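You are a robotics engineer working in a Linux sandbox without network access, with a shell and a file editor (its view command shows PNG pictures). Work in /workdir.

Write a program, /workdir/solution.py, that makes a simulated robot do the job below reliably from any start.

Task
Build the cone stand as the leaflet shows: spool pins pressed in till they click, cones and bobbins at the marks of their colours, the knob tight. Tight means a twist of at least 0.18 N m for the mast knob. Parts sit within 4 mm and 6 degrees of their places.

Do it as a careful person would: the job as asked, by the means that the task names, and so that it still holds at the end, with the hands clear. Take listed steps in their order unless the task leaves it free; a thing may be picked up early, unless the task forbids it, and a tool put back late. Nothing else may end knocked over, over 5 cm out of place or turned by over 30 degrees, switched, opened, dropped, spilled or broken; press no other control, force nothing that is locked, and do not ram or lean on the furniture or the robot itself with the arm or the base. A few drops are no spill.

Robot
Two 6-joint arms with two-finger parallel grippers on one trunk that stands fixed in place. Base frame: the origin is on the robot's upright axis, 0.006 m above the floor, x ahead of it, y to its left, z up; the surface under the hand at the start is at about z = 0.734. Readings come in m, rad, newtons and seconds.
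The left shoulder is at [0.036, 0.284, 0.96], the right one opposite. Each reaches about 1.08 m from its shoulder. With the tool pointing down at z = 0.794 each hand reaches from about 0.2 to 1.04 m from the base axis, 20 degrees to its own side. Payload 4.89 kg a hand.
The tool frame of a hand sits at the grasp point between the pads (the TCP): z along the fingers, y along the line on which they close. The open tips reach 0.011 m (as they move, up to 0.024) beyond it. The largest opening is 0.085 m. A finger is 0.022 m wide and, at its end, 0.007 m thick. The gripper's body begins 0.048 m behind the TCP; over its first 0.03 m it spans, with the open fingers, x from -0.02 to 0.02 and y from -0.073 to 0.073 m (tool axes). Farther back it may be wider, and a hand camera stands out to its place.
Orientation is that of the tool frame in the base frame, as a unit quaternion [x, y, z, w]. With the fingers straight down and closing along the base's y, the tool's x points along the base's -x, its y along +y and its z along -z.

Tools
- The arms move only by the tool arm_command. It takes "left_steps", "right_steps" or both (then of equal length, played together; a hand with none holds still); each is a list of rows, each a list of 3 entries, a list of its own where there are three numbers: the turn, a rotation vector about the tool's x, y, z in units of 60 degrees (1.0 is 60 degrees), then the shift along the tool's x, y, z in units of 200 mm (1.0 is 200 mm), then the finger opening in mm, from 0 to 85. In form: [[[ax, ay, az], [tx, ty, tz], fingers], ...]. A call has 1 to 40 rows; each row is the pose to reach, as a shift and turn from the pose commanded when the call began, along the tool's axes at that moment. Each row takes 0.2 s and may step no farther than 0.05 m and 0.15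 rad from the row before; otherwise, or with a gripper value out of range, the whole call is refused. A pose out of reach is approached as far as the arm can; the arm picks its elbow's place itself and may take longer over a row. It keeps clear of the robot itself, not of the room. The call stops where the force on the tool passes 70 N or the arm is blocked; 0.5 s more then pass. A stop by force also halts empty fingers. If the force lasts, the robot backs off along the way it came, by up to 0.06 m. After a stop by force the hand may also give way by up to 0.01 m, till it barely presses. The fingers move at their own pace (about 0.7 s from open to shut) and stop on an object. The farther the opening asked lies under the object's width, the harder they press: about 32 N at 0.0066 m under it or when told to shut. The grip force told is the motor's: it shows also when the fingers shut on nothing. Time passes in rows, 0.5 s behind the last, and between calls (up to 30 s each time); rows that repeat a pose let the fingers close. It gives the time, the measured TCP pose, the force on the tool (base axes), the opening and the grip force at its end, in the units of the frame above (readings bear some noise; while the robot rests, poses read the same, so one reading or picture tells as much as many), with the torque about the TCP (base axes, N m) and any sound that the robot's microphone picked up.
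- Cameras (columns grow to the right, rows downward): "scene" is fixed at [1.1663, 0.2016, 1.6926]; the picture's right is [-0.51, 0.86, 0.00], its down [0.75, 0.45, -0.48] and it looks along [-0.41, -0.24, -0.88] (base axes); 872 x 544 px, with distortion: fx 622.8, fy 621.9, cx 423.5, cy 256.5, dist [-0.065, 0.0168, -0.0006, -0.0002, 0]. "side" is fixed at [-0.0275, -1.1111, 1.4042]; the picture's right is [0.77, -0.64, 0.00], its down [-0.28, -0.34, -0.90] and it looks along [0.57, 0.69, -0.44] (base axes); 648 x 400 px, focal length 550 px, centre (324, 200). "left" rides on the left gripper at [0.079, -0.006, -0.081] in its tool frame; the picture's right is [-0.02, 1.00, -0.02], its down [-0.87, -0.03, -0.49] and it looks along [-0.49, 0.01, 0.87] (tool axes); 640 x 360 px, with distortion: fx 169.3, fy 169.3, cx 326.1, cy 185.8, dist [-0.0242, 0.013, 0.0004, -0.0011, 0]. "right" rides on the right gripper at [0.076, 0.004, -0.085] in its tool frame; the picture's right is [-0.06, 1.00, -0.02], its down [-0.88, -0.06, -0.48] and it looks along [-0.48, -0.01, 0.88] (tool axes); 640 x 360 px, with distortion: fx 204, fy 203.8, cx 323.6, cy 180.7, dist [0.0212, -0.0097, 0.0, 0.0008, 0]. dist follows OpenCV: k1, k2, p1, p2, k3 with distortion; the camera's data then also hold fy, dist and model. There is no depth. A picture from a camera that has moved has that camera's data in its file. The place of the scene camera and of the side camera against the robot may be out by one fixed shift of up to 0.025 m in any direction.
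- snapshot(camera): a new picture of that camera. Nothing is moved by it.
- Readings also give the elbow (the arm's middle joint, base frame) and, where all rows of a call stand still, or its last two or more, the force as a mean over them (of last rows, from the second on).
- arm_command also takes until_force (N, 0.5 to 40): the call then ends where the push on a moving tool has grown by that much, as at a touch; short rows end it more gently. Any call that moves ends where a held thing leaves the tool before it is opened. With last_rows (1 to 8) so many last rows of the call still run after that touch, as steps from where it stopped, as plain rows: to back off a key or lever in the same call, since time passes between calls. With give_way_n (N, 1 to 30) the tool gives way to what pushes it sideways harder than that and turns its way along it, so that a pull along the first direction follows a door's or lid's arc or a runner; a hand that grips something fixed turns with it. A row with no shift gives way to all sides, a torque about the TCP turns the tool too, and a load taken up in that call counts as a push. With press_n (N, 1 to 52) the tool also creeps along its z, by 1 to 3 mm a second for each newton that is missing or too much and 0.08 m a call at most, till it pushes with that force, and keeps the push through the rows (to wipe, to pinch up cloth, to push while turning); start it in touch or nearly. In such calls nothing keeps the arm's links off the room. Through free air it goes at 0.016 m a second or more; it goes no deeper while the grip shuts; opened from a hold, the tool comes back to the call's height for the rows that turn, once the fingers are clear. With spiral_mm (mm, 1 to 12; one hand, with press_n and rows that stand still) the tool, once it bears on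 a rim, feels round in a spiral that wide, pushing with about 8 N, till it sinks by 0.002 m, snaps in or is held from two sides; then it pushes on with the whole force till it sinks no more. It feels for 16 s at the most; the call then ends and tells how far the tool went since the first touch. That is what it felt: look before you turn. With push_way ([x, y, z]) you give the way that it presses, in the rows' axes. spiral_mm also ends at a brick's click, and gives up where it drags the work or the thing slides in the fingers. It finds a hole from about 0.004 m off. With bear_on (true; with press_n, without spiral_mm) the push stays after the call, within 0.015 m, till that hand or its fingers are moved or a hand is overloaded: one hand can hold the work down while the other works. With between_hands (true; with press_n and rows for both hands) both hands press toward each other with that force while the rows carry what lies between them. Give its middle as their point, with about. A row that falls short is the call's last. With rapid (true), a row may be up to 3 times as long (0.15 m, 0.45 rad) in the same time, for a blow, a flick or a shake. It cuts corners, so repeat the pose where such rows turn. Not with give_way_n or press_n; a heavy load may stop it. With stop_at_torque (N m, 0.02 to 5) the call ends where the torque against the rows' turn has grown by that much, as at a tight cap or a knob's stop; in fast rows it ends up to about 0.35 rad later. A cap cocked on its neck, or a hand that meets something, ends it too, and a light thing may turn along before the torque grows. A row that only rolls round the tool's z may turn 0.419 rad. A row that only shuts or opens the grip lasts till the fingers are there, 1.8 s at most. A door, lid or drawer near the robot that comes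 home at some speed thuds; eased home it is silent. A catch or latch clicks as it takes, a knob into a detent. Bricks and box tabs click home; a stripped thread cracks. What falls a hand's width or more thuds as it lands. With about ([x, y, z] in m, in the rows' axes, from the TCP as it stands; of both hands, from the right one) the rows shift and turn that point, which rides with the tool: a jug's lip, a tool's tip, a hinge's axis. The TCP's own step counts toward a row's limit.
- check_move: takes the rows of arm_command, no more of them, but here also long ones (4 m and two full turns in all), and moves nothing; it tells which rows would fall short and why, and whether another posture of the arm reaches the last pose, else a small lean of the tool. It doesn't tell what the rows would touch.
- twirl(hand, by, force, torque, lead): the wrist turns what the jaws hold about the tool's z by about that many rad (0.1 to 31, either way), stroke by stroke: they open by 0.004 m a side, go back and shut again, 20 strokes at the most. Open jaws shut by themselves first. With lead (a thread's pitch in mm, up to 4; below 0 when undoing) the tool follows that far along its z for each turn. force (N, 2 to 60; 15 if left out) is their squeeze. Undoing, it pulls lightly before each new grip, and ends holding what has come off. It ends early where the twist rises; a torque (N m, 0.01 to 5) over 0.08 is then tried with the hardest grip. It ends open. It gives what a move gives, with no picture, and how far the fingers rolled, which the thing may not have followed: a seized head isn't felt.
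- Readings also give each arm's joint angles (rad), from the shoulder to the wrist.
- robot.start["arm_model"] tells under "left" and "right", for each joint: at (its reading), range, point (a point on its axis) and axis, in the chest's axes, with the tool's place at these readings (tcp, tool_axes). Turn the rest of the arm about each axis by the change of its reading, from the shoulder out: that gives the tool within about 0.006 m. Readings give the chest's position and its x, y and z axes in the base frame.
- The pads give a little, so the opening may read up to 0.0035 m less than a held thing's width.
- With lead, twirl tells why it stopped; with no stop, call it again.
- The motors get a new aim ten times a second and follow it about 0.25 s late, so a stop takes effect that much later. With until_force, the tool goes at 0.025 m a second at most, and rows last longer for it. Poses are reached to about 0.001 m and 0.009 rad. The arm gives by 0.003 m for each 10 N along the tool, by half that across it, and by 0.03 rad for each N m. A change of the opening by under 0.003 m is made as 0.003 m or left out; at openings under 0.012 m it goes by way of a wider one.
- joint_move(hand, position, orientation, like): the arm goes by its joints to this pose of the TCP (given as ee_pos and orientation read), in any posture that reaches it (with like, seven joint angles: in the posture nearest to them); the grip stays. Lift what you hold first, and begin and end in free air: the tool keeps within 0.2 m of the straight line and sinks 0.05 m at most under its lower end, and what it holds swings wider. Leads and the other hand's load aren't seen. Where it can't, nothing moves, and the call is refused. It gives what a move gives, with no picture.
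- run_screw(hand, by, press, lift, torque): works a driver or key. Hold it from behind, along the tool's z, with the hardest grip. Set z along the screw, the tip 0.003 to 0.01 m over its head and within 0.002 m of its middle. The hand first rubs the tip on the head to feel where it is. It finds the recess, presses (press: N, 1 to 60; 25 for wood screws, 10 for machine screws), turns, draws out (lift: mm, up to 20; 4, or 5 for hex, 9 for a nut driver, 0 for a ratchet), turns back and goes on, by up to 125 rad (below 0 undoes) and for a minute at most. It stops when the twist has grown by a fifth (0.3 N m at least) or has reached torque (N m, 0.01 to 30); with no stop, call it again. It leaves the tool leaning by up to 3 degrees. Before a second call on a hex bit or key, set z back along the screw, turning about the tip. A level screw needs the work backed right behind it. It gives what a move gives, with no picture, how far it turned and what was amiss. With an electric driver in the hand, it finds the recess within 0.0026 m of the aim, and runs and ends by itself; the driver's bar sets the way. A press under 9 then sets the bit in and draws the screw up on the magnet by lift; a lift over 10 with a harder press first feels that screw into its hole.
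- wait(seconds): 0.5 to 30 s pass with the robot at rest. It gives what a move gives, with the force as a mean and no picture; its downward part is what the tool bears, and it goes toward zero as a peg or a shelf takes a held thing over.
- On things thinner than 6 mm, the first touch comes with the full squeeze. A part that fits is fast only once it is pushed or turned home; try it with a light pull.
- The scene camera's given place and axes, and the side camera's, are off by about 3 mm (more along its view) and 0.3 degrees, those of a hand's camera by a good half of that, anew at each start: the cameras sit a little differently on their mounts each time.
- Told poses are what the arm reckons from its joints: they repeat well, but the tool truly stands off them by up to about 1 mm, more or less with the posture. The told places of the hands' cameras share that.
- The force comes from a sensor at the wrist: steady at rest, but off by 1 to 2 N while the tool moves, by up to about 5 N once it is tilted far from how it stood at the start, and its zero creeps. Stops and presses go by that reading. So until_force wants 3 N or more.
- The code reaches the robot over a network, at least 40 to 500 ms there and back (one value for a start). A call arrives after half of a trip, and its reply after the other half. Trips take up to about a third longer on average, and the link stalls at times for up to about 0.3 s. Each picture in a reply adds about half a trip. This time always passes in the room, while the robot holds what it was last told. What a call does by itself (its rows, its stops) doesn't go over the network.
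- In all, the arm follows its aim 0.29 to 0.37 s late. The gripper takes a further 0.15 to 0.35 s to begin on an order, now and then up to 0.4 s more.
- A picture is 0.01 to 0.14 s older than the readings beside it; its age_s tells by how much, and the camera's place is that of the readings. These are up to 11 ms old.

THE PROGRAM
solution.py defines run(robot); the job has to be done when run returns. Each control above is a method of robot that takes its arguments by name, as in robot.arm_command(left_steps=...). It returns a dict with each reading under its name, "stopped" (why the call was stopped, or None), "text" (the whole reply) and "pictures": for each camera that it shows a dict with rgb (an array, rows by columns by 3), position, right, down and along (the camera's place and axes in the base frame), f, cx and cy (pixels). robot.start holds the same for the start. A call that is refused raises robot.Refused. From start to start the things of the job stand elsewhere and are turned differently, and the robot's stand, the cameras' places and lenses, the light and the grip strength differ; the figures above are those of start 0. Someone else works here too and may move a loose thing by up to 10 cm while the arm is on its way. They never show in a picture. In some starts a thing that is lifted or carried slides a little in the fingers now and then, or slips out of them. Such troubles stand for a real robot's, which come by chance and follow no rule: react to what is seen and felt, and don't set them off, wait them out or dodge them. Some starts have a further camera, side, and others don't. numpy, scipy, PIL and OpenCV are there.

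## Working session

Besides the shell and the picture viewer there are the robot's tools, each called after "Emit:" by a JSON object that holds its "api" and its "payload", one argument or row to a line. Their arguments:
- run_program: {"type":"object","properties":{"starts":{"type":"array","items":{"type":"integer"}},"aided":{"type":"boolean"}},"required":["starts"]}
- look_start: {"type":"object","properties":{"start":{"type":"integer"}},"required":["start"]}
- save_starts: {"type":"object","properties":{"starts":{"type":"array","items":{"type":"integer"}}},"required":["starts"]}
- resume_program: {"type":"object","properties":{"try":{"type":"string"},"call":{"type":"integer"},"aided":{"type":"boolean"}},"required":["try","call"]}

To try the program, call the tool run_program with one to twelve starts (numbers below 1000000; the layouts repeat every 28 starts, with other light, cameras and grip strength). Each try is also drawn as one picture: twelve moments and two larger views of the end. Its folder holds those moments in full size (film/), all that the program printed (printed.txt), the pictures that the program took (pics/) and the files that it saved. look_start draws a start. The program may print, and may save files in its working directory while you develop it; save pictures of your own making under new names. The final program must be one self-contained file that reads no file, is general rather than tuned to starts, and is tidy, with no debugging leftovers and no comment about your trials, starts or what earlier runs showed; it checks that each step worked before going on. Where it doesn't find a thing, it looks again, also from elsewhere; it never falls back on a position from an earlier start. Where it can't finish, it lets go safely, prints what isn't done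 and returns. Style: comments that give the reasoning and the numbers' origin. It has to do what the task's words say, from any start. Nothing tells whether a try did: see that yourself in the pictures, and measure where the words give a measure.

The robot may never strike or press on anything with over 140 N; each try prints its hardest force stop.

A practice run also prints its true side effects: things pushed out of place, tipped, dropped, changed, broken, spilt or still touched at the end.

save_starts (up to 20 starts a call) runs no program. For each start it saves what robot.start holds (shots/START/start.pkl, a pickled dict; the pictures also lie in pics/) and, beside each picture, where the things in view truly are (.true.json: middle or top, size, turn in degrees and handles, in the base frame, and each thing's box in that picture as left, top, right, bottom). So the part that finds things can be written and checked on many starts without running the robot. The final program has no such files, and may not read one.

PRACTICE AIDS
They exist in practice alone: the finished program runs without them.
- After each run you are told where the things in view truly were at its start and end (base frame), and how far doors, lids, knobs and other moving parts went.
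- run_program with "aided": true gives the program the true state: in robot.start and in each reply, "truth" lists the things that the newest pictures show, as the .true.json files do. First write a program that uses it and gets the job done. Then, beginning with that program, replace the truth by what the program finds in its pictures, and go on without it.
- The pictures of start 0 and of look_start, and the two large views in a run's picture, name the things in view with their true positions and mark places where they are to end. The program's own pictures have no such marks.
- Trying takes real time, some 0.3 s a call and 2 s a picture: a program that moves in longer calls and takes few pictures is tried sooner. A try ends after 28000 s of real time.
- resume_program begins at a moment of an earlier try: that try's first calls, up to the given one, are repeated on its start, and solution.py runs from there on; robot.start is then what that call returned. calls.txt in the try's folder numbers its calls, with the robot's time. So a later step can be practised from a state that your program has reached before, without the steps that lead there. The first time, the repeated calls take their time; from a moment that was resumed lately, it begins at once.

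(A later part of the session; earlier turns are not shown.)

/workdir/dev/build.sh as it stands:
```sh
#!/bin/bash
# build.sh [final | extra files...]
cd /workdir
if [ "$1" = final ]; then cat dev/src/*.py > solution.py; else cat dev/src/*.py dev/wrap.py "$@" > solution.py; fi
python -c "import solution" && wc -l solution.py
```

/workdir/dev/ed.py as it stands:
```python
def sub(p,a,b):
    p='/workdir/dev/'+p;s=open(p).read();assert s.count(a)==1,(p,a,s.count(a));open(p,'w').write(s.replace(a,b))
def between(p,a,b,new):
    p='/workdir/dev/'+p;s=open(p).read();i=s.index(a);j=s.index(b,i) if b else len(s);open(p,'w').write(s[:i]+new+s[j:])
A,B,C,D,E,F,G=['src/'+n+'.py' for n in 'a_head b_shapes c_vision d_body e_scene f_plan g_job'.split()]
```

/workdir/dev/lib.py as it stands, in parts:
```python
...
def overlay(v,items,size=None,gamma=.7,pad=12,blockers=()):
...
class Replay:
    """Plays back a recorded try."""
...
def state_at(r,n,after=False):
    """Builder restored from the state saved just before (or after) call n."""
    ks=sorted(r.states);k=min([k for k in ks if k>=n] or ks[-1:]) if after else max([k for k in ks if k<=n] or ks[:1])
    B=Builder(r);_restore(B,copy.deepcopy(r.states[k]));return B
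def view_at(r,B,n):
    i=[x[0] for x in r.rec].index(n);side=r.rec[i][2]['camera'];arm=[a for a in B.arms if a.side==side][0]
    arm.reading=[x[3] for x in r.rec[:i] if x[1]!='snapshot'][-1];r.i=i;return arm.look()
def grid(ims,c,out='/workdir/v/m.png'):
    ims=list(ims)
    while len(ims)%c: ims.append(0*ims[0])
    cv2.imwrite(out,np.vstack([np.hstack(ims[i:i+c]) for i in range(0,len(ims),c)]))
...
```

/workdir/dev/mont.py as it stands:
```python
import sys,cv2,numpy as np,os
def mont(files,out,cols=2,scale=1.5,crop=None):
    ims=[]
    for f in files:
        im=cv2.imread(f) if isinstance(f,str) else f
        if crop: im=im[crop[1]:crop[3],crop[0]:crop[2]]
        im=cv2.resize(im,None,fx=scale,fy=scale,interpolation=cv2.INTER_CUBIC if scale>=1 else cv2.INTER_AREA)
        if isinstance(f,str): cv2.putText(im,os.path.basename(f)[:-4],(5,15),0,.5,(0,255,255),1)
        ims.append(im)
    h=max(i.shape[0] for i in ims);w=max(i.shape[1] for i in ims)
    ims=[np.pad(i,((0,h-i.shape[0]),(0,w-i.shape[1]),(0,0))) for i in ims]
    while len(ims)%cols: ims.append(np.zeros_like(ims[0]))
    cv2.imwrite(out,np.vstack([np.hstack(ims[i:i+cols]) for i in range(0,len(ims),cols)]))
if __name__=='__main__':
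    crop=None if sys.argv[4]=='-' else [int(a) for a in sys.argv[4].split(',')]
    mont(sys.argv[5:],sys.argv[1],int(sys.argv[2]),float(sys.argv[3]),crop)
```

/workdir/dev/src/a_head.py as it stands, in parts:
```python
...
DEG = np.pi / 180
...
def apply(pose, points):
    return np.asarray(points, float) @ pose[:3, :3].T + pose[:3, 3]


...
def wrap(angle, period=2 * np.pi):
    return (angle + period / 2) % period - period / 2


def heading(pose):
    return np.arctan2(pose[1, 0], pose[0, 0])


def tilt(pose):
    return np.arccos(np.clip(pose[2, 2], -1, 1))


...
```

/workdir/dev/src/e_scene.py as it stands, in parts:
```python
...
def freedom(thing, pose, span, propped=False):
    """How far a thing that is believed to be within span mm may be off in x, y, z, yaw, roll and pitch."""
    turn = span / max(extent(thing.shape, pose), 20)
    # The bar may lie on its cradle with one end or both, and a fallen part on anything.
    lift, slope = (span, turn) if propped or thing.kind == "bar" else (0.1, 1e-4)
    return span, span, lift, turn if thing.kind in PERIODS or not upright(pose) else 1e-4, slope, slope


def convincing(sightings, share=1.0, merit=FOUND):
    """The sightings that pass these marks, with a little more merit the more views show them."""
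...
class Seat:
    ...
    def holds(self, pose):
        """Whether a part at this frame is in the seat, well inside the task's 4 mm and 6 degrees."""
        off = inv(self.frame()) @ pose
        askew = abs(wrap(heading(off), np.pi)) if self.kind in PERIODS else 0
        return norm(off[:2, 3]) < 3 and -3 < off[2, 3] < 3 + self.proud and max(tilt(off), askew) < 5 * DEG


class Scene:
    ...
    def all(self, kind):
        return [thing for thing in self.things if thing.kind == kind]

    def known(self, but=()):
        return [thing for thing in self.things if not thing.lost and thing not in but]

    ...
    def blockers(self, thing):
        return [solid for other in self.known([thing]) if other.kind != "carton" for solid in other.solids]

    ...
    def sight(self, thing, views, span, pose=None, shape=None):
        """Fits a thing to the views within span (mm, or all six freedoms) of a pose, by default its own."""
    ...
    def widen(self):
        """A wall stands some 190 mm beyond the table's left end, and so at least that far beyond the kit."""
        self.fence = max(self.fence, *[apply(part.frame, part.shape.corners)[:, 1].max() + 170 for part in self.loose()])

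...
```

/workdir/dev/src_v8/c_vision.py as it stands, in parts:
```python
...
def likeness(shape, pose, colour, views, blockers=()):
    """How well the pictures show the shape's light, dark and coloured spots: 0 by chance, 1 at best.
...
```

```bash
cd /workdir; export OMP_NUM_THREADS=1; cat > /tmp/e.py <<'EOF'
exec(open('/workdir/dev/ed.py').read())
between(E,"    def widen","    def remember",'''    def widen(self):
        """A wall stands some 190 mm beyond the table's left end, and so at least that far beyond what is on it."""
        corners = np.vstack([apply(thing.frame, thing.shape.corners) for thing in self.known(self.all("carton"))])
        self.fence = max(self.fence, corners[:, 1].max() + 170)

''')
EOF
python /tmp/e.py; dev/build.sh; df -h /workdir | tail -1
```

```text
2373 solution.py
/dev/vda        252G  7.6G   74G  10% /
```

Emit:
{"api": "run_program", "payload": {
  "starts": [188,192,193,194,195,196,197,198,199,200]
}}

```text
start 188: the program ran to its end; ended at 1262 s after 477 calls; force stops 0; side effects: none; picture: runs/023_start188/film.png
truly, at the start (base frame, m): cone stand foot middle [0.806, -0.087, 0.768], turned -108.0 degrees; cone holder middle [0.876, -0.598, 0.764], turned -62.0 degrees; thread cone middle [0.827, 0.14, 0.797], turned -156.0 degrees; cone holder middle [0.581, -0.354, 0.764], turned -11.0 degrees; thread cone middle [0.682, 0.197, 0.797], turned 129.0 degrees; cone holder middle [1.014, -0.33, 0.764], turned -61.0 degrees; thread cone middle [0.917, 0.118, 0.797], turned -66.0 degrees; cone holder middle [0.743, -0.404, 0.764], turned -115.0 degrees; thread cone middle [0.777, 0.224, 0.797], turned 66.0 degrees; wound bobbin middle [0.63, -0.026, 0.752], turned 56.0 degrees; wound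 bobbin middle [0.656, -0.076, 0.752], turned -95.0 degrees; guide mast middle [0.813, -0.498, 0.848], turned 83.0 degrees; thread guide bar middle [0.815, 0.339, 0.757], turned 145.0 degrees; spool pin middle [0.834, -0.328, 0.789], turned 87.0 degrees; spool pin middle [0.829, -0.369, 0.789], turned -152.0 degrees; spool pin middle [0.824, -0.41, 0.789], turned 76.0 degrees
truly, at the end (base frame, m): cone stand foot middle [0.806, -0.087, 0.768], turned -108.0 degrees; cone holder middle [0.766, -0.201, 0.794], turned -19.0 degrees; thread cone middle [0.84, 0.029, 0.832], turned -159.0 degrees; cone holder middle [0.791, -0.124, 0.794], turned 16.0 degrees; thread cone middle [0.814, -0.049, 0.832], turned 142.0 degrees; cone holder middle [0.815, -0.049, 0.794], turned -77.0 degrees; thread cone middle [0.792, -0.124, 0.832], turned -128.0 degrees; cone holder middle [0.84, 0.028, 0.794], turned -74.0 degrees; thread cone middle [0.767, -0.201, 0.832], turned -101.0 degrees; wound bobbin middle [0.777, 0.006, 0.766], turned 69.0 degrees; wound bobbin middle [0.728, -0.146, 0.766], turned -98.0 degrees; guide mast middle [0.858, -0.104, 0.857], turned 71.0 degrees; thread guide bar middle [0.858, -0.104, 0.936], turned 74.0 degrees; spool pin middle [0.767, -0.201, 0.799], turned 17.0 degrees; spool pin middle [0.84, 0.028, 0.799], turned -118.0 degrees; spool pin middle [0.816, -0.048, 0.799], turned -175.0 degrees
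The cone stand is built.

start 192: the program ran to its end; ended at 1388 s after 569 calls; force stops 0; side effects: none; picture: runs/023_start192/film.png
truly, at the start (base frame, m): cone stand foot middle [0.847, -0.074, 0.761], turned -75.0 degrees; cone holder middle [0.791, -0.369, 0.757], turned 42.0 degrees; thread cone middle [0.786, 0.115, 0.788], turned 178.0 degrees; cone holder middle [0.647, -0.334, 0.757], turned 97.0 degrees; thread cone middle [0.681, 0.238, 0.788], turned -112.0 degrees; cone holder middle [0.614, -0.051, 0.757], turned -146.0 degrees; thread cone middle [0.669, 0.125, 0.788], turned -63.0 degrees; cone holder middle [0.769, -0.279, 0.757], turned 18.0 degrees; thread cone middle [0.907, 0.256, 0.788], turned 57.0 degrees; wound bobbin middle [0.681, -0.168, 0.746], turned -176.0 degrees; wound bobbin middle [0.61, 0.133, 0.746], turned 83.0 degrees; guide mast middle [0.966, -0.493, 0.837], turned 93.0 degrees; thread guide bar middle [0.901, 0.339, 0.758], turned -17.0 degrees; spool pin middle [0.957, -0.331, 0.781], turned -167.0 degrees; spool pin middle [0.959, -0.37, 0.781], turned -114.0 degrees; spool pin middle [0.961, -0.409, 0.781], turned -67.0 degrees
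truly, at the end (base frame, m): cone stand foot middle [0.847, -0.074, 0.761], turned -75.0 degrees; cone holder middle [0.873, -0.184, 0.786], turned 12.0 degrees; thread cone middle [0.816, 0.036, 0.821], turned 149.0 degrees; cone holder middle [0.836, -0.037, 0.786], turned 158.0 degrees; thread cone middle [0.836, -0.037, 0.821], turned -81.0 degrees; cone holder middle [0.816, 0.036, 0.786], turned -146.0 degrees; thread cone middle [0.855, -0.111, 0.821], turned -138.0 degrees; cone holder middle [0.855, -0.111, 0.786], turned -13.0 degrees; thread cone middle [0.873, -0.184, 0.821], turned 102.0 degrees; wound bobbin middle [0.777, -0.013, 0.759], turned -176.0 degrees; wound bobbin middle [0.815, -0.16, 0.759], turned -67.0 degrees; guide mast middle [0.898, -0.06, 0.846], turned 103.0 degrees; thread guide bar middle [0.898, -0.06, 0.92], turned -80.0 degrees; spool pin middle [0.817, 0.036, 0.79], turned -141.0 degrees; spool pin middle [0.874, -0.184, 0.79], turned -117.0 degrees; spool pin middle [0.835, -0.037, 0.79], turned -54.0 degrees
Setback: the bar has left its seat
Setback: the bar has left its seat
The cone stand is built.

start 193: the program ran to its end; ended at 1150 s after 477 calls; force stops 0; side effects: none; picture: runs/023_start193/film.png
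truly, at the start (base frame, m): cone stand foot middle [0.826, -0.018, 0.769], turned 163.0 degrees; cone holder middle [0.961, -0.398, 0.764], turned 58.0 degrees; thread cone middle [0.765, 0.14, 0.797], turned -153.0 degrees; cone holder middle [0.634, -0.177, 0.764], turned -108.0 degrees; thread cone middle [0.61, 0.256, 0.797], turned 19.0 degrees; cone holder middle [0.863, -0.241, 0.764], turned 79.0 degrees; thread cone middle [0.846, 0.244, 0.797], turned -86.0 degrees; cone holder middle [0.656, -0.287, 0.764], turned 66.0 degrees; thread cone middle [0.686, 0.149, 0.797], turned 65.0 degrees; wound bobbin middle [0.61, -0.027, 0.752], turned -43.0 degrees; wound bobbin middle [0.629, 0.096, 0.752], turned -21.0 degrees; guide mast middle [0.825, -0.501, 0.847], turned 96.0 degrees; thread guide bar middle [0.737, 0.425, 0.752], turned -158.0 degrees; spool pin middle [0.806, -0.333, 0.789], turned -72.0 degrees; spool pin middle [0.811, -0.373, 0.789], turned 129.0 degrees; spool pin middle [0.815, -0.413, 0.789], turned -151.0 degrees
truly, at the end (base frame, m): cone stand foot middle [0.826, -0.018, 0.769], turned 163.0 degrees; cone holder middle [0.714, 0.02, 0.794], turned -168.0 degrees; thread cone middle [0.939, -0.05, 0.831], turned -140.0 degrees; cone holder middle [0.789, -0.005, 0.794], turned -95.0 degrees; thread cone middle [0.865, -0.027, 0.831], turned -13.0 degrees; cone holder middle [0.865, -0.028, 0.794], turned 93.0 degrees; thread cone middle [0.789, -0.005, 0.831], turned -103.0 degrees; cone holder middle [0.94, -0.05, 0.794], turned 80.0 degrees; thread cone middle [0.714, 0.02, 0.831], turned 63.0 degrees; wound bobbin middle [0.918, 0.011, 0.767], turned -29.0 degrees; wound bobbin middle [0.767, 0.058, 0.767], turned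 8.0 degrees; guide mast middle [0.811, -0.07, 0.857], turned 162.0 degrees; thread guide bar middle [0.81, -0.07, 0.934], turned 160.0 degrees; spool pin middle [0.941, -0.051, 0.799], turned 69.0 degrees; spool pin middle [0.865, -0.027, 0.799], turned -135.0 degrees; spool pin middle [0.789, -0.004, 0.799], turned -40.0 degrees
Setback: the yellow cone is not where it was
The cone stand is built.

start 194: the program ran to its end; ended at 1160 s after 443 calls; force stops 0; side effects: none; picture: runs/023_start194/film.png
truly, at the start (base frame, m): cone stand foot middle [0.832, 0.035, 0.758], turned -80.0 degrees; cone holder middle [0.764, -0.289, 0.753], turned 104.0 degrees; thread cone middle [0.696, 0.192, 0.786], turned 27.0 degrees; cone holder middle [0.691, 0.023, 0.753], turned -125.0 degrees; thread cone middle [1.003, 0.253, 0.786], turned 147.0 degrees; cone holder middle [0.857, -0.184, 0.753], turned 20.0 degrees; thread cone middle [0.892, 0.242, 0.786], turned 1.0 degrees; cone holder middle [1.058, -0.342, 0.753], turned 62.0 degrees; thread cone middle [0.728, 0.288, 0.786], turned -106.0 degrees; wound bobbin middle [0.639, 0.141, 0.741], turned 32.0 degrees; wound bobbin middle [0.809, 0.286, 0.741], turned -100.0 degrees; guide mast middle [0.916, -0.399, 0.837], turned 91.0 degrees; thread guide bar middle [0.823, 0.534, 0.741], turned 26.0 degrees; spool pin middle [0.944, -0.218, 0.779], turned -157.0 degrees; spool pin middle [0.941, -0.259, 0.779], turned 36.0 degrees; spool pin middle [0.939, -0.3, 0.779], turned 119.0 degrees
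truly, at the end (base frame, m): cone stand foot middle [0.832, 0.035, 0.758], turned -80.0 degrees; cone holder middle [0.85, -0.084, 0.784], turned 85.0 degrees; thread cone middle [0.809, 0.151, 0.821], turned -8.0 degrees; cone holder middle [0.836, -0.005, 0.784], turned -99.0 degrees; thread cone middle [0.823, 0.074, 0.821], turned 112.0 degrees; cone holder middle [0.809, 0.151, 0.784], turned -104.0 degrees; thread cone middle [0.835, -0.005, 0.821], turned -19.0 degrees; cone holder middle [0.823, 0.074, 0.784], turned 177.0 degrees; thread cone middle [0.849, -0.084, 0.821], turned 7.0 degrees; wound bobbin middle [0.763, 0.103, 0.756], turned 118.0 degrees; wound bobbin middle [0.791, -0.053, 0.756], turned -150.0 degrees; guide mast middle [0.885, 0.044, 0.846], turned 100.0 degrees; thread guide bar middle [0.885, 0.044, 0.924], turned 101.0 degrees; spool pin middle [0.822, 0.073, 0.788], turned -144.0 degrees; spool pin middle [0.809, 0.152, 0.788], turned -10.0 degrees; spool pin middle [0.836, -0.005, 0.788], turned 142.0 degrees
The cone stand is built.

start 195: the program ran to its end; ended at 1272 s after 517 calls; force stops 0; side effects: none; picture: runs/023_start195/film.png
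truly, at the start (base frame, m): cone stand foot middle [0.853, -0.003, 0.768], turned -77.0 degrees; cone holder middle [0.737, -0.257, 0.763], turned -117.0 degrees; thread cone middle [0.782, 0.287, 0.797], turned 178.0 degrees; cone holder middle [0.742, -0.504, 0.763], turned 99.0 degrees; thread cone middle [0.742, 0.197, 0.797], turned -100.0 degrees; cone holder middle [0.981, -0.391, 0.763], turned -99.0 degrees; thread cone middle [0.598, 0.19, 0.797], turned -99.0 degrees; cone holder middle [0.628, -0.085, 0.763], turned 138.0 degrees; thread cone middle [0.907, 0.234, 0.797], turned -94.0 degrees; wound bobbin middle [0.586, -0.002, 0.751], turned -73.0 degrees; wound bobbin middle [0.706, 0.03, 0.751], turned -19.0 degrees; guide mast middle [0.875, -0.387, 0.851], turned 86.0 degrees; thread guide bar middle [0.743, 0.42, 0.757], turned 152.0 degrees; spool pin middle [0.889, -0.209, 0.789], turned -24.0 degrees; spool pin middle [0.886, -0.252, 0.789], turned 172.0 degrees; spool pin middle [0.882, -0.295, 0.789], turned -61.0 degrees
truly, at the end (base frame, m): cone stand foot middle [0.853, -0.003, 0.768], turned -77.0 degrees; cone holder middle [0.88, -0.125, 0.795], turned -148.0 degrees; thread cone middle [0.823, 0.119, 0.834], turned 118.0 degrees; cone holder middle [0.86, -0.044, 0.795], turned 38.0 degrees; thread cone middle [0.841, 0.038, 0.834], turned -131.0 degrees; cone holder middle [0.822, 0.119, 0.795], turned -57.0 degrees; thread cone middle [0.86, -0.044, 0.834], turned -130.0 degrees; cone holder middle [0.841, 0.038, 0.795], turned 138.0 degrees; thread cone middle [0.879, -0.125, 0.834], turned -47.0 degrees; wound bobbin middle [0.778, 0.065, 0.765], turned -59.0 degrees; wound bobbin middle [0.816, -0.096, 0.765], turned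 -35.0 degrees; guide mast middle [0.909, 0.01, 0.86], turned 103.0 degrees; thread guide bar middle [0.909, 0.01, 0.942], turned -78.0 degrees; spool pin middle [0.86, -0.044, 0.799], turned 69.0 degrees; spool pin middle [0.822, 0.118, 0.799], turned -81.0 degrees; spool pin middle [0.88, -0.125, 0.799], turned 46.0 degrees
Setback: the knob is not where it was
Setback: the red cone slipped out of the fingers
The cone stand is built.

start 196: the program ran to its end; ended at 1053 s after 435 calls; force stops 0; side effects: none; picture: runs/023_start196/film.png
truly, at the start (base frame, m): cone stand foot middle [0.803, -0.164, 0.756], turned -95.0 degrees; cone holder middle [0.779, -0.457, 0.751], turned -19.0 degrees; thread cone middle [0.668, 0.127, 0.783], turned -106.0 degrees; cone holder middle [0.637, -0.622, 0.751], turned 174.0 degrees; thread cone middle [0.927, 0.086, 0.783], turned -22.0 degrees; cone holder middle [0.674, -0.481, 0.751], turned -158.0 degrees; thread cone middle [0.77, 0.043, 0.783], turned 77.0 degrees; cone holder middle [0.588, -0.565, 0.751], turned 91.0 degrees; thread cone middle [0.799, 0.113, 0.783], turned 127.0 degrees; wound bobbin middle [0.638, 0.015, 0.74], turned 163.0 degrees; wound bobbin middle [0.603, -0.369, 0.74], turned 0.0 degrees; guide mast middle [0.855, -0.598, 0.832], turned 98.0 degrees; thread guide bar middle [0.763, 0.262, 0.753], turned 14.0 degrees; spool pin middle [0.86, -0.443, 0.776], turned 105.0 degrees; spool pin middle [0.863, -0.482, 0.776], turned 72.0 degrees; spool pin middle [0.866, -0.521, 0.776], turned 53.0 degrees
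truly, at the end (base frame, m): cone stand foot middle [0.803, -0.164, 0.756], turned -95.0 degrees; cone holder middle [0.798, -0.201, 0.781], turned 37.0 degrees; thread cone middle [0.81, -0.05, 0.816], turned -125.0 degrees; cone holder middle [0.81, -0.049, 0.781], turned -100.0 degrees; thread cone middle [0.803, -0.125, 0.816], turned -71.0 degrees; cone holder middle [0.804, -0.125, 0.781], turned -103.0 degrees; thread cone middle [0.798, -0.202, 0.816], turned 73.0 degrees; cone holder middle [0.792, -0.278, 0.781], turned 157.0 degrees; thread cone middle [0.792, -0.278, 0.816], turned 153.0 degrees; wound bobbin middle [0.757, -0.084, 0.754], turned 177.0 degrees; wound bobbin middle [0.744, -0.235, 0.754], turned 26.0 degrees; guide mast middle [0.855, -0.168, 0.84], turned 84.0 degrees; thread guide bar middle [0.856, -0.168, 0.915], turned 84.0 degrees; spool pin middle [0.81, -0.05, 0.784], turned 21.0 degrees; spool pin middle [0.792, -0.277, 0.784], turned 154.0 degrees; spool pin middle [0.798, -0.202, 0.784], turned 149.0 degrees
Setback: the pink bobbin is not where it was
The cone stand is built.

start 197: the program ran to its end; ended at 1052 s after 432 calls; force stops 0; side effects: none; picture: runs/023_start197/film.png
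truly, at the start (base frame, m): cone stand foot middle [0.874, -0.081, 0.758], turned -55.0 degrees; cone holder middle [0.697, -0.258, 0.754], turned -95.0 degrees; thread cone middle [0.943, 0.201, 0.785], turned -90.0 degrees; cone holder middle [0.702, -0.467, 0.754], turned -53.0 degrees; thread cone middle [0.674, 0.129, 0.785], turned -98.0 degrees; cone holder middle [0.659, -0.352, 0.754], turned 13.0 degrees; thread cone middle [0.834, 0.135, 0.785], turned -102.0 degrees; cone holder middle [0.778, -0.337, 0.754], turned -115.0 degrees; thread cone middle [0.838, 0.242, 0.785], turned 95.0 degrees; wound bobbin middle [0.662, -0.032, 0.743], turned 162.0 degrees; wound bobbin middle [0.727, -0.145, 0.743], turned -164.0 degrees; guide mast middle [1.005, -0.484, 0.833], turned 113.0 degrees; thread guide bar middle [0.765, 0.392, 0.743], turned -164.0 degrees; spool pin middle [0.942, -0.335, 0.778], turned -167.0 degrees; spool pin middle [0.957, -0.371, 0.778], turned -52.0 degrees; spool pin middle [0.972, -0.407, 0.778], turned -166.0 degrees
truly, at the end (base frame, m): cone stand foot middle [0.874, -0.081, 0.758], turned -55.0 degrees; cone holder middle [0.893, -0.113, 0.783], turned -105.0 degrees; thread cone middle [0.807, 0.01, 0.818], turned -99.0 degrees; cone holder middle [0.937, -0.175, 0.783], turned -49.0 degrees; thread cone middle [0.85, -0.052, 0.818], turned -152.0 degrees; cone holder middle [0.807, 0.009, 0.783], turned 4.0 degrees; thread cone middle [0.893, -0.113, 0.818], turned -141.0 degrees; cone holder middle [0.85, -0.052, 0.783], turned -124.0 degrees; thread cone middle [0.937, -0.174, 0.818], turned 131.0 degrees; wound bobbin middle [0.788, -0.05, 0.756], turned 167.0 degrees; wound bobbin middle [0.875, -0.173,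 0.756], turned -174.0 degrees; guide mast middle [0.916, -0.051, 0.842], turned 124.0 degrees; thread guide bar middle [0.916, -0.051, 0.915], turned 124.0 degrees; spool pin middle [0.894, -0.113, 0.786], turned -95.0 degrees; spool pin middle [0.937, -0.175, 0.786], turned 20.0 degrees; spool pin middle [0.851, -0.052, 0.786], turned -93.0 degrees
The cone stand is built.

start 198: the program ran to its end; ended at 1225 s after 432 calls; force stops 0; side effects: none; picture: runs/023_start198/film.png
truly, at the start (base frame, m): cone stand foot middle [0.829, 0.042, 0.756], turned -82.0 degrees; cone holder middle [0.774, -0.251, 0.752], turned 58.0 degrees; thread cone middle [0.67, 0.319, 0.782], turned -122.0 degrees; cone holder middle [0.807, -0.35, 0.752], turned -54.0 degrees; thread cone middle [0.92, 0.331, 0.782], turned -60.0 degrees; cone holder middle [0.973, 0.031, 0.752], turned 111.0 degrees; thread cone middle [0.865, 0.242, 0.782], turned 86.0 degrees; cone holder middle [0.677, -0.251, 0.752], turned -43.0 degrees; thread cone middle [0.759, 0.258, 0.782], turned 107.0 degrees; wound bobbin middle [0.702, 0.046, 0.741], turned 44.0 degrees; wound bobbin middle [0.658, 0.148, 0.741], turned 95.0 degrees; guide mast middle [0.917, -0.303, 0.828], turned 100.0 degrees; thread guide bar middle [0.762, 0.513, 0.743], turned -101.0 degrees; spool pin middle [0.89, -0.15, 0.775], turned -65.0 degrees; spool pin middle [0.897, -0.187, 0.775], turned 111.0 degrees; spool pin middle [0.903, -0.223, 0.775], turned -166.0 degrees
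truly, at the end (base frame, m): cone stand foot middle [0.829, 0.042, 0.756], turned -82.0 degrees; cone holder middle [0.841, -0.066, 0.78], turned 112.0 degrees; thread cone middle [0.812, 0.15, 0.813], turned -174.0 degrees; cone holder middle [0.822, 0.078, 0.78], turned 14.0 degrees; thread cone middle [0.822, 0.077, 0.813], turned -111.0 degrees; cone holder middle [0.812, 0.149, 0.78], turned 0.0 degrees; thread cone middle [0.831, 0.006, 0.813], turned 64.0 degrees; cone holder middle [0.831, 0.006, 0.78], turned 26.0 degrees; thread cone middle [0.84, -0.066, 0.813], turned -140.0 degrees; wound bobbin middle [0.769, 0.108, 0.754], turned 37.0 degrees; wound bobbin middle [0.789, -0.036, 0.754], turned 88.0 degrees; guide mast middle [0.878, 0.049, 0.836], turned 96.0 degrees; thread guide bar middle [0.878, 0.049, 0.907], turned -82.0 degrees; spool pin middle [0.822, 0.078, 0.783], turned 97.0 degrees; spool pin middle [0.841, -0.066, 0.783], turned -41.0 degrees; spool pin middle [0.812, 0.15, 0.783], turned -63.0 degrees
Setback: the cradle is not where it was
Setback: the cradle is not where it was
The cone stand is built.

start 199: the program ran to its end; ended at 1415 s after 519 calls; force stops 0; side effects: none; picture: runs/023_start199/film.png
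truly, at the start (base frame, m): cone stand foot middle [0.867, 0.028, 0.771], turned -91.0 degrees; cone holder middle [0.74, 0.036, 0.766], turned 28.0 degrees; thread cone middle [0.642, 0.23, 0.799], turned -173.0 degrees; cone holder middle [1.077, -0.271, 0.766], turned 173.0 degrees; thread cone middle [0.847, 0.306, 0.799], turned -8.0 degrees; cone holder middle [0.717, -0.312, 0.766], turned 107.0 degrees; thread cone middle [0.917, 0.234, 0.799], turned -88.0 degrees; cone holder middle [0.652, -0.22, 0.766], turned -128.0 degrees; thread cone middle [0.728, 0.176, 0.799], turned -167.0 degrees; wound bobbin middle [0.686, 0.12, 0.754], turned -155.0 degrees; wound bobbin middle [0.63, -0.025, 0.754], turned 176.0 degrees; guide mast middle [0.908, -0.336, 0.85], turned 129.0 degrees; thread guide bar middle [0.68, 0.452, 0.762], turned 40.0 degrees; spool pin middle [0.801, -0.204, 0.792], turned 65.0 degrees; spool pin middle [0.827, -0.236, 0.792], turned -31.0 degrees; spool pin middle [0.852, -0.267, 0.792], turned 103.0 degrees
truly, at the end (base frame, m): cone stand foot middle [0.857, -0.013, 0.771], turned -104.0 degrees; cone holder middle [0.883, 0.103, 0.797], turned 59.0 degrees; thread cone middle [0.883, 0.103, 0.834], turned -66.0 degrees; cone holder middle [0.826, -0.128, 0.797], turned 176.0 degrees; thread cone middle [0.863, 0.027, 0.834], turned -36.0 degrees; cone holder middle [0.844, -0.051, 0.797], turned 138.0 degrees; thread cone middle [0.844, -0.051, 0.834], turned -161.0 degrees; cone holder middle [0.864, 0.026, 0.797], turned -140.0 degrees; thread cone middle [0.826, -0.129, 0.834], turned -165.0 degrees; wound bobbin middle [0.821, 0.077, 0.769], turned -77.0 degrees; wound bobbin middle [0.785, -0.077, 0.769], turned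 149.0 degrees; guide mast middle [0.909, -0.026, 0.859], turned 75.0 degrees; thread guide bar middle [0.909, -0.026, 0.936], turned -103.0 degrees; spool pin middle [0.845, -0.051, 0.801], turned 117.0 degrees; spool pin middle [0.883, 0.103, 0.801], turned 66.0 degrees; spool pin middle [0.864, 0.026, 0.801], turned 155.0 degrees
The cone stand is built.

start 200: the program ran to its end; ended at 1266 s after 466 calls; force stops 0; side effects: none; picture: runs/023_start200/film.png
truly, at the start (base frame, m): cone stand foot middle [0.81, -0.093, 0.761], turned -81.0 degrees; cone holder middle [0.741, -0.351, 0.757], turned 20.0 degrees; thread cone middle [0.728, 0.173, 0.789], turned -157.0 degrees; cone holder middle [0.759, -0.47, 0.757], turned 39.0 degrees; thread cone middle [0.965, 0.073, 0.789], turned -164.0 degrees; cone holder middle [0.635, -0.121, 0.757], turned -51.0 degrees; thread cone middle [0.86, 0.131, 0.789], turned -46.0 degrees; cone holder middle [0.624, -0.322, 0.757], turned -21.0 degrees; thread cone middle [0.694, 0.102, 0.789], turned -112.0 degrees; wound bobbin middle [0.673, 0.011, 0.745], turned -7.0 degrees; wound bobbin middle [0.641, -0.22, 0.745], turned -95.0 degrees; guide mast middle [0.9, -0.5, 0.839], turned 104.0 degrees; thread guide bar middle [0.78, 0.278, 0.757], turned -166.0 degrees; spool pin middle [0.838, -0.351, 0.782], turned -96.0 degrees; spool pin middle [0.848, -0.39, 0.782], turned -137.0 degrees; spool pin middle [0.858, -0.429, 0.782], turned 142.0 degrees
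truly, at the end (base frame, m): cone stand foot middle [0.81, -0.093, 0.761], turned -81.0 degrees; cone holder middle [0.79, 0.022, 0.787], turned 74.0 degrees; thread cone middle [0.789, 0.022, 0.824], turned 167.0 degrees; cone holder middle [0.813, -0.132, 0.787], turned 109.0 degrees; thread cone middle [0.801, -0.056, 0.824], turned -169.0 degrees; cone holder middle [0.826, -0.209, 0.787], turned -102.0 degrees; thread cone middle [0.813, -0.133, 0.824], turned 8.0 degrees; cone holder middle [0.802, -0.056, 0.787], turned 34.0 degrees; thread cone middle [0.826, -0.209, 0.824], turned 167.0 degrees; wound bobbin middle [0.745, -0.024, 0.759], turned -13.0 degrees; wound bobbin middle [0.769, -0.179, 0.759], turned -85.0 degrees; guide mast middle [0.863, -0.085, 0.848], turned 97.0 degrees; thread guide bar middle [0.863, -0.085, 0.925], turned -84.0 degrees; spool pin middle [0.825, -0.21, 0.791], turned 167.0 degrees; spool pin middle [0.814, -0.132, 0.791], turned 126.0 degrees; spool pin middle [0.802, -0.055, 0.791], turned -119.0 degrees
Setback: the yellow cone is not where it was
Setback: the yellow cone is not where it was
The cone stand is built.
```

```bash
cd /workdir; dev/sec 023_start192 420 600 260; grep -h AUDIT runs/023_*/log.txt runs/022_start1{87,90}/log.txt | cut -c1-220; grep -h TWISTS runs/023_*/log.txt | sed 's/.*\(.\{110\}\)$/\1/'
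```

```text
[445 1103s] SETBACK the bar has left its seat
[445 1103s] AUDIT foo 71/4.4 mas 79/2.6 con 80/9.0 con 75/8.1 con 75/7.8 con 77/7.5 bar 27/4.4
[467 1149s] things bar [899. -60. 914.];
[493 1219s] SETBACK the bar has left its seat
[493 1219s] AUDIT foo 71/4.4 mas 79/2.6 con 80/9.0 con 76/8.1 con 75/7.9 con 78/7.5 bar 26/4.4
[515 1266s] things bar [899. -60. 913.];
[541 1337s] AUDIT foo 71/4.4 mas 79/2.6 con 80/9.1 con 75/8.1 con 75/7.9 con 78/7.5 hol 66/1.5 hol 49/1.4 hol 43/1.3 hol 47/1.9 kno 75/3.3 bob 64/6.0 bob 77/6.3
[567 1380s] AUDIT foo 71/4.4 mas 79/2.6 con 80/9.2 con 75/8.2 con 75/7.8 con 78/7.5 hol 59/1.5 hol 51/1.3 hol 42/1.3 hol 51/1.9 kno 74/3.3 bob 65/6.0 bob 77/6.4
[569 1388s] END real 2556 rss 366
[270 720s] AUDIT foo 77/4.5 mas 62/5.0 con 84/6.8 con 82/6.9 con 82/7.4 con 87/7.9 bar 71/7.0 hol 60/1.5 hol 61/1.3 hol 53/1.9 hol 57/1.5 kno 94/9.2 bob 73/6.2 bob 86/5.6
[475 1254s] AUDIT foo 77/4.3 mas 79/2.5 con 85/6.8 con 82/7.1 con 81/7.4 con 87/7.9 bar 66/3.2 hol 58/1.5 hol 55/1.3 hol 51/1.9 hol 58/1.4 kno 82/2.4 bob 73/6.0 bob 85/5.7
[264 648s] AUDIT foo 72/4.6 mas 59/4.5 con 81/9.2 con 77/8.2 con 75/7.9 con 77/7.5 bar 53/9.4 hol 61/1.5 hol 56/1.4 hol 43/1.3 hol 49/1.9 kno 90/10.3 bob 65/6.0 bob 77/6.3
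[445 1103s] AUDIT foo 71/4.4 mas 79/2.6 con 80/9.0 con 75/8.1 con 75/7.8 con 77/7.5 bar 27/4.4
[493 1219s] AUDIT foo 71/4.4 mas 79/2.6 con 80/9.0 con 76/8.1 con 75/7.9 con 78/7.5 bar 26/4.4
[541 1337s] AUDIT foo 71/4.4 mas 79/2.6 con 80/9.1 con 75/8.1 con 75/7.9 con 78/7.5 hol 66/1.5 hol 49/1.4 hol 43/1.3 hol 47/1.9 kno 75/3.3 bob 64/6.0 bob 77/6.3
[567 1380s] AUDIT foo 71/4.4 mas 79/2.6 con 80/9.2 con 75/8.2 con 75/7.8 con 78/7.5 hol 59/1.5 hol 51/1.3 hol 42/1.3 hol 51/1.9 kno 74/3.3 bob 65/6.0 bob 77/6.4
[203 486s] AUDIT foo 70/5.5 mas 57/4.5 con 91/8.6 con 91/5.4 con 88/6.7 con 92/7.1 bar 71/7.1 hol 71/8.0 hol 78/8.5 hol 77/8.0 hol 73/6.3 kno 92/7.3 bob 74/5.4 bob 80/4.6
[317 755s] AUDIT foo 69/4.2 mas 58/4.5 con 76/6.9 con 83/6.6 con 83/7.2 con 85/7.0 bar 71/7.3 hol 53/1.5 hol 50/1.7 hol 63/1.6 hol 59/1.8 kno 92/7.2 bob 76/5.0 bob 86/3.8
[475 1143s] AUDIT foo 66/3.9 mas 85/3.2 con 77/5.9 con 85/5.1 con 84/6.0 con 86/6.2 bar 55/2.7 hol 47/1.5 hol 47/1.6 hol 58/1.1 hol 58/1.7 kno 79/2.7 bob 80/4.8 bob 88/3.5
[263 683s] AUDIT foo 76/4.6 mas 69/3.3 con 91/7.4 con 87/7.6 con 82/7.1 con 85/7.1 bar 69/7.2 hol 48/1.6 hol 36/1.8 hol 55/1.5 hol 62/1.4 kno 96/10.0 bob 77/6.3 bob 85/6.2
[441 1152s] AUDIT foo 76/4.4 mas 85/2.5 con 91/7.3 con 87/7.4 con 83/7.1 con 86/7.2 bar 78/2.7 hol 44/1.6 hol 41/1.8 hol 54/1.5 hol 60/1.4 kno 86/2.5 bob 77/6.0 bob 85/6.3
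[332 837s] AUDIT foo 72/4.2 mas 65/4.1 con 85/7.1 con 85/6.8 con 77/6.7 con 81/7.2 bar 69/6.1 hol 48/1.5 hol 59/1.1 hol 49/1.6 hol 62/1.4 kno 97/7.4 bob 73/6.3 bob 82/5.8
[515 1264s] AUDIT foo 72/4.1 mas 67/2.2 con 86/6.9 con 84/6.8 con 77/6.5 con 81/7.2 bar 71/2.8 hol 47/1.5 hol 64/1.1 hol 58/1.6 hol 62/1.4 kno 76/2.9 bob 73/6.3 bob 84/5.9
[290 694s] AUDIT foo 77/4.7 mas 64/4.3 con 80/8.3 con 79/7.6 con 79/7.7 con 84/7.1 bar 70/8.0 hol 52/1.4 hol 56/1.6 hol 58/1.1 hol 61/1.3 kno 93/7.0 bob 65/5.7 bob 76/6.1
[433 1046s] AUDIT foo 75/4.4 mas 72/3.0 con 80/8.3 con 78/7.6 con 78/7.6 con 83/7.1 bar 64/3.8 hol 53/1.4 hol 57/1.6 hol 62/1.1 hol 57/1.4 kno 70/4.8 bob 64/5.7 bob 75/5.8
[258 639s] AUDIT foo 71/4.3 mas 55/4.6 con 84/9.9 con 78/8.3 con 72/8.0 con 76/7.2 bar 64/9.1 hol 47/2.1 hol 54/1.3 hol 58/1.3 hol 67/1.5 kno 94/8.0 bob 62/4.7 bob 78/5.7
[430 1044s] AUDIT foo 71/4.0 mas 75/2.4 con 83/10.0 con 79/8.2 con 72/8.1 con 75/7.1 bar 61/4.5 hol 44/2.0 hol 52/1.3 hol 57/1.1 hol 60/1.5 kno 78/4.0 bob 64/4.8 bob 78/5.7
[262 729s] AUDIT foo 76/3.9 mas 66/6.5 con 83/6.3 con 81/6.7 con 77/6.7 con 80/7.1 bar 68/5.7 hol 52/1.2 hol 42/1.5 hol 64/1.0 hol 56/1.3 kno 90/7.2 bob 67/5.4 bob 83/5.1
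[430 1216s] AUDIT foo 76/3.7 mas 79/2.6 con 84/6.4 con 83/6.7 con 78/6.8 con 79/7.2 bar 67/3.6 hol 49/1.2 hol 46/1.5 hol 69/1.0 hol 56/1.3 kno 67/4.7 bob 69/5.4 bob 81/5.1
[191 529s] AUDIT foo 73/5.8 mas 72/4.2 con 88/4.8 con 83/6.0 con 83/5.2 con 86/7.6 bar 71/5.2 hol 78/7.3 hol 74/7.3 hol 72/6.2 hol 62/7.4 kno 90/9.4 bob 66/5.5 bob 80/4.6
[315 862s] AUDIT foo 71/3.9 mas 72/4.1 con 80/6.5 con 79/6.4 con 75/6.4 con 80/7.3 bar 71/5.2 hol 61/1.3 hol 44/1.4 hol 67/0.9 hol 48/2.0 kno 90/9.6 bob 67/5.9 bob 81/5.0
[517 1406s] AUDIT foo 71/3.7 mas 84/1.7 con 80/6.5 con 79/6.4 con 74/6.5 con 79/7.5 bar 68/2.7 hol 62/1.3 hol 49/1.5 hol 65/0.9 hol 48/2.1 kno 80/2.5 bob 70/5.9 bob 81/5.1
[308 853s] AUDIT foo 74/4.5 mas 62/4.5 con 85/7.7 con 78/6.6 con 84/6.9 bar 69/7.5 hol 52/1.3 hol 47/1.6 hol 58/1.2 hol 46/1.2 kno 94/8.0 bob 69/5.7 bob 81/5.2
[464 1258s] AUDIT foo 73/4.3 mas 74/2.3 con 87/7.7 con 79/6.6 con 84/6.9 bar 50/3.2 hol 54/1.3 hol 46/1.5 hol 56/1.2 hol 43/1.2 kno 64/2.7 bob 68/5.7 bob 80/5.2
[451 1152s] AUDIT foo 74/5.3 mas 67/6.1 con 89/9.0 con 85/7.0 con 88/8.2 con 82/6.5 bar 72/8.6 hol 74/8.0 hol 77/8.6 hol 0/8.6
[499 1268s] AUDIT foo 72/6.0 mas 68/6.1 con 88/8.9 con 84/7.0 con 88/8.2 con 81/6.5 bar 73/8.5 hol 74/7.9 hol 76/8.6 hol 87/11.6 kno 92/11.0 bob 78/5.4
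[595 1507s] AUDIT foo 73/4.4 mas 67/6.1 con 80/7.1 con 77/7.0 con 73/8.2 con 78/8.5 bar 73/8.6 hol 53/1.5 hol 50/1.6 hol 52/1.5 kno 92/11.0 bob 78/5.9
[861 2148s] AUDIT foo 72/4.3 mas 77/2.9 con 80/7.2 con 77/7.0 con 73/8.1 con 78/8.5 bar 63/3.9 hol 51/1.5 hol 44/1.6 hol 48/1.6 kno 72/3.8 bob 80/5.8
[336 877s] AUDIT foo 75/5.7 mas 52/4.8 con 87/8.7 con 86/8.3 con 92/7.2 con 86/7.9 bar 72/7.7 hol 0/9.4
[411 1052s] AUDIT foo 73/6.4 mas 52/4.8 con 87/8.7 con 87/8.4 con 92/7.3 con 86/7.6 bar 72/7.7 hol 81/8.6 hol 74/8.2 hol 74/8.9 kno 96/8.6 bob 70/6.4 bob 85/6.0
[531 1363s] AUDIT foo 75/4.6 mas 52/4.8 con 82/8.0 con 80/7.9 con 79/7.7 con 85/7.2 bar 71/8.2 hol 55/1.9 hol 46/1.6 hol 44/1.6 kno 96/8.6 bob 70/6.4 bob 84/6.0
[820 2147s] AUDIT foo 75/4.4 mas 82/2.9 con 83/7.8 con 80/7.9 con 78/7.7 con 85/7.2 bar 61/4.0 hol 55/1.9 hol 45/1.6 hol 50/1.6 kno 64/4.0 bob 70/6.4 bob 21/6.0
[870 2246s] AUDIT foo 72/4.9 mas 82/2.9 con 84/7.9 con 80/7.9 con 77/7.7 con 85/7.2 bar 61/4.0 hol 54/2.0 hol 45/1.6 hol 49/1.6 kno 66/4.1 bob 70/6.4 bob 85/10.5
[909 2321s] AUDIT foo 75/4.4 mas 82/2.9 con 84/7.9 con 80/7.9 con 77/7.8 con 85/7.2 bar 60/4.0 hol 53/1.9 hol 41/1.7 hol 47/1.6 kno 68/4.2 bob 71/6.3 bob 84/6.0
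5.8)| (5.8)| (5.8)| (5.8)| (5.8)| (5.8)| (5.8)| -1 0 25 27 23 20 18 14 9 4 16 29 33 (1.3)| o-1 34 38 (0.1)| o0
2.2)| (2.2)| (2.2)| (2.2)| (2.2)| 5 23 26 26 32 33 (1.1)| o4 17 22 21 11 15 14 13 9 10 3 17 23 33 36 (0.5)| o5
[444 1095s] TWISTS (5.9)| (5.9)| (5.9)| (5.9)| (5.9)| (5.9)| (5.9)| 2 2 28 32 30 (0.2)| o1 37 37 (0.1)| o2
| (2.1)| (2.1)| (2.1)| (2.1)| (2.1)| (2.1)| (2.1)| (2.1)| -2 8 19 22 27 25 27 34 37 (0.6)| o2 38 46 (0.1)| o-1
6)| (1.6)| (1.6)| (1.6)| (1.6)| (1.6)| (1.6)| (1.6)| (1.6)| (1.6)| (1.6)| -4 5 31 35 (1.3)| o2 31 29 (0.1)| o0
[403 999s] TWISTS (5.9)| (5.9)| (5.9)| (5.9)| (5.9)| 1 17 24 24 27 33 34 (2.4)| o1 17 38 43 (0.1)| o0
| (2.0)| (2.0)| (2.0)| (2.0)| (2.0)| (2.0)| (2.0)| (2.0)| 3 1 17 20 9 16 19 23 31 33 (0.6)| o2 33 36 (0.1)| o2
| (2.4)| (2.4)| (2.4)| (2.4)| (2.4)| (2.4)| (2.4)| (2.4)| (2.4)| (2.4)| 0 9 31 29 (0.5)| o0 25 36 31 (0.1)| o0
| (1.8)| (1.8)| (1.8)| (1.8)| (1.8)| (1.8)| (1.8)| 12 16 19 13 11 11 23 30 26 32 36 (1.0)| o3 30 29 (0.1)| o-2
TWISTS (5.9)| (5.9)| (5.9)| (5.9)| (5.9)| 0 -2 16 10 14 26 27 29 35 (4.7)| o0 30 27 21 18 9 22 34 40 (0.3)| o3
```

```bash
cd /workdir; export OMP_NUM_THREADS=1; cat > /tmp/t.py <<'EOF'
exec(open('/workdir/dev/lib.py').read())
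import warnings; warnings.simplefilter('ignore')
r=Replay('023_start192');B=state_at(r,445);S=B.scene
ns=[n for n in sorted(r.files) if n<=445][-12:];V=[view_at(r,B,n) for n in ns];t=S.all('bar')[0];bl=S.blockers(t)
s=S.sight(t,V,.7);print(s.merit,(s.frame-t.frame)[:3,3],heading(s.frame)/DEG,heading(t.frame)/DEG,likeness(t.shape,s.frame,None,V,bl))
s3=S.sight(t,V,3);print(s3.merit,(s3.frame-t.frame)[:3,3],heading(s3.frame)/DEG,tilt(s3.frame)/DEG,likeness(t.shape,s3.frame,None,V,bl))
grid([overlay(v,[(t.shape,t.frame)],(400,240),pad=12,blockers=bl) for v in V],3)
EOF
python /tmp/t.py; grep -e 'confirm bar' runs/023_start*/log.txt | cut -c1-120
```

```text
0.2763370479639824 [-0.43  0.12  0.2 ] -75.85253422342575 -75.40732222430114 0.23050000031407072
0.5625243244503139 [ 1.21  0.83 -0.49] -79.74369156534388 1.097157773616205 0.4598127347992713
runs/023_start188/log.txt:[336 902s]   confirm bar m0.91 sh0.98 [-0.05 -0.08  0.63] t0.0 
runs/023_start192/log.txt:[289 718s]   confirm bar m0.69 sh0.94 [0.61 0.61 0.85] t0.1 
runs/023_start193/log.txt:[341 816s]   confirm bar m0.87 sh0.80 [ 0.2  -0.13  1.22] t0.2 
runs/023_start194/log.txt:[290 754s]   confirm bar m0.89 sh0.81 [0.01 0.   0.74] t0.1 
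runs/023_start195/log.txt:[358 904s]   confirm bar m0.78 sh0.82 [-0.02  0.74  0.43] t0.1 
runs/023_start196/log.txt:[316 764s]   confirm bar m0.83 sh0.83 [0.25 0.2  1.01] t0.0 
runs/023_start197/log.txt:[284 708s]   confirm bar m0.83 sh0.79 [0.37 0.17 0.53] t0.0 
runs/023_start198/log.txt:[307 859s]   confirm bar m0.84 sh0.98 [0.19 0.07 0.37] t0.1 
runs/023_start199/log.txt:[356 988s]   confirm bar m0.86 sh0.77 [ 0.05 -0.06  0.68] t0.0 
runs/023_start200/log.txt:[335 930s]   confirm bar m0.82 sh0.83 [0.31 0.64 1.02] t0.1 
```

View /workdir/v/m.png

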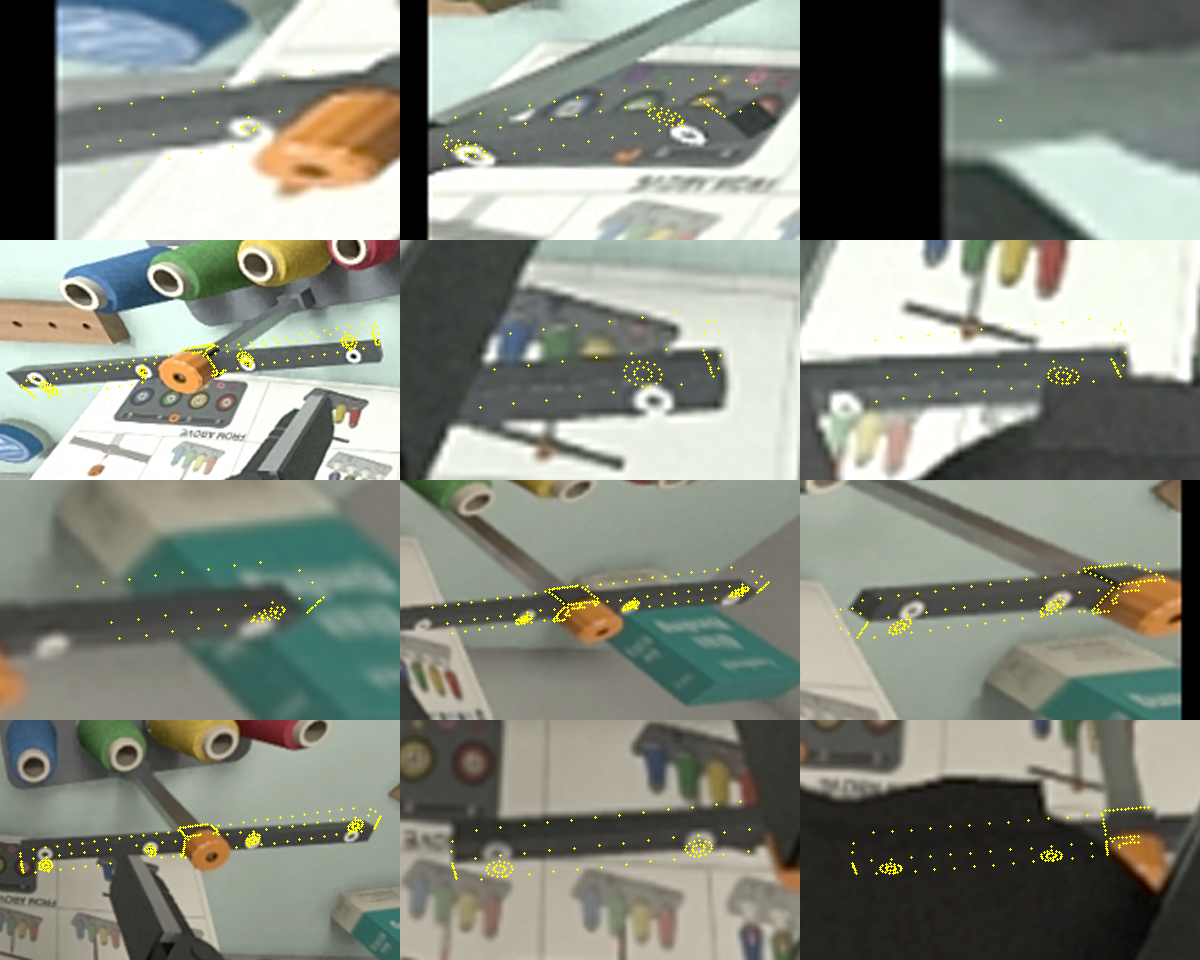

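```bash
cd /workdir; export OMP_NUM_THREADS=1; cat > /tmp/e.py <<'EOF'
exec(open('/workdir/dev/ed.py').read())
sub(E,'''    lift, slope = (span, turn) if propped or thing.kind == "bar" else (0.1, 1e-4)
''','''    lift, slope = (span, turn) if propped or thing.kind == "bar" else (0.1, 1e-4)
    if thing.kind == "bar" and thing.parent:
        # The play of the mast's socket and of its tenon lets the bar turn by up to 4.5 degrees.
        turn = 2.5 * DEG
''')
sub(E,"well inside the task's 4 mm and 6 degrees","inside the task's 4 mm and 6 degrees")
sub(E,"max(tilt(off), askew) < 5 * DEG","max(tilt(off), askew) < 5.7 * DEG")
EOF
python /tmp/e.py; cat > /tmp/t.py <<'EOF'
exec(open('/workdir/dev/lib.py').read())
import warnings; warnings.simplefilter('ignore')
for d in sorted(glob.glob('/workdir/runs/023*')):
    r=Replay(os.path.basename(d));B=state_at(r,9999);S=B.scene
    ns=sorted(r.files)[-12:];V=[view_at(r,B,n) for n in ns];t=S.all('bar')[0]
    s=S.sight(t,V,.7);print(d[-3:],'%.2f'%s.merit,(s.frame-t.frame)[:3,3],'%.1f'%(wrap(heading(s.frame)-heading(t.frame))/DEG),'%.1f'%(tilt(s.frame)/DEG))
EOF
python /tmp/t.py; dev/sec 023_start200 180 310 170 | grep -e SETB -e things -e MISSED; dev/lg 023_start200 | grep -B1 'SETBACK the yel' | cut -c1-250;  dev/lg 023_start198 | grep -B1 -A1 'SETBACK the cra' | cut -c1-250
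```

```text
188 0.66 [-0.21 -0.16  0.51] 1.4 0.1
192 0.61 [0.17 0.58 0.32] -4.9 0.2
193 0.69 [-0.05  0.18  0.41] -2.7 0.1
194 0.78 [-0.01  0.16  0.24] 1.6 0.1
195 0.70 [ 0.21 -0.24  0.5 ] -1.5 0.2
196 0.62 [ 0.38 -0.04  0.48] -1.6 0.2
197 0.61 [0.21 0.74 0.76] -1.3 0.1
198 0.65 [0.36 0.04 0.13] 0.9 0.2
199 0.67 [0.05 0.3  0.17] 1.2 0.2
200 0.65 [0.36 0.11 0.23] -2.5 0.0
[189 526s] things yellow cone [965. 73. 740.];
[139 386s]   grip [0.04 0.   0.  ] s0.44 sh0.69 [0.09 0.   0.  ] s0.44 sh0.69 
[139 386s] SETBACK the yellow cone is not where it was
--
[165 473s]   grip [ 0.15 -0.07  0.  ] s0.45 sh0.69 [ 0.39 -0.04  0.  ] s0.46 sh0.70 
[165 473s] SETBACK the yellow cone is not where it was
[277 776s]   refresh bar 89/100/0.6 cra 41/96/0.8 cra 71/95/5.5 foot  MISSED cradle
[277 776s] SETBACK the cradle is not where it was
[284 794s] things cradle [768. 397. 735.]; cpu 135
--
[287 804s]   refresh bar 89/100/0.6 cra 41/96/0.9 cra 73/95/5.3 foot  MISSED cradle
[287 804s] SETBACK the cradle is not where it was
[294 822s] things cradle [768. 397. 735.]; cpu 137
```

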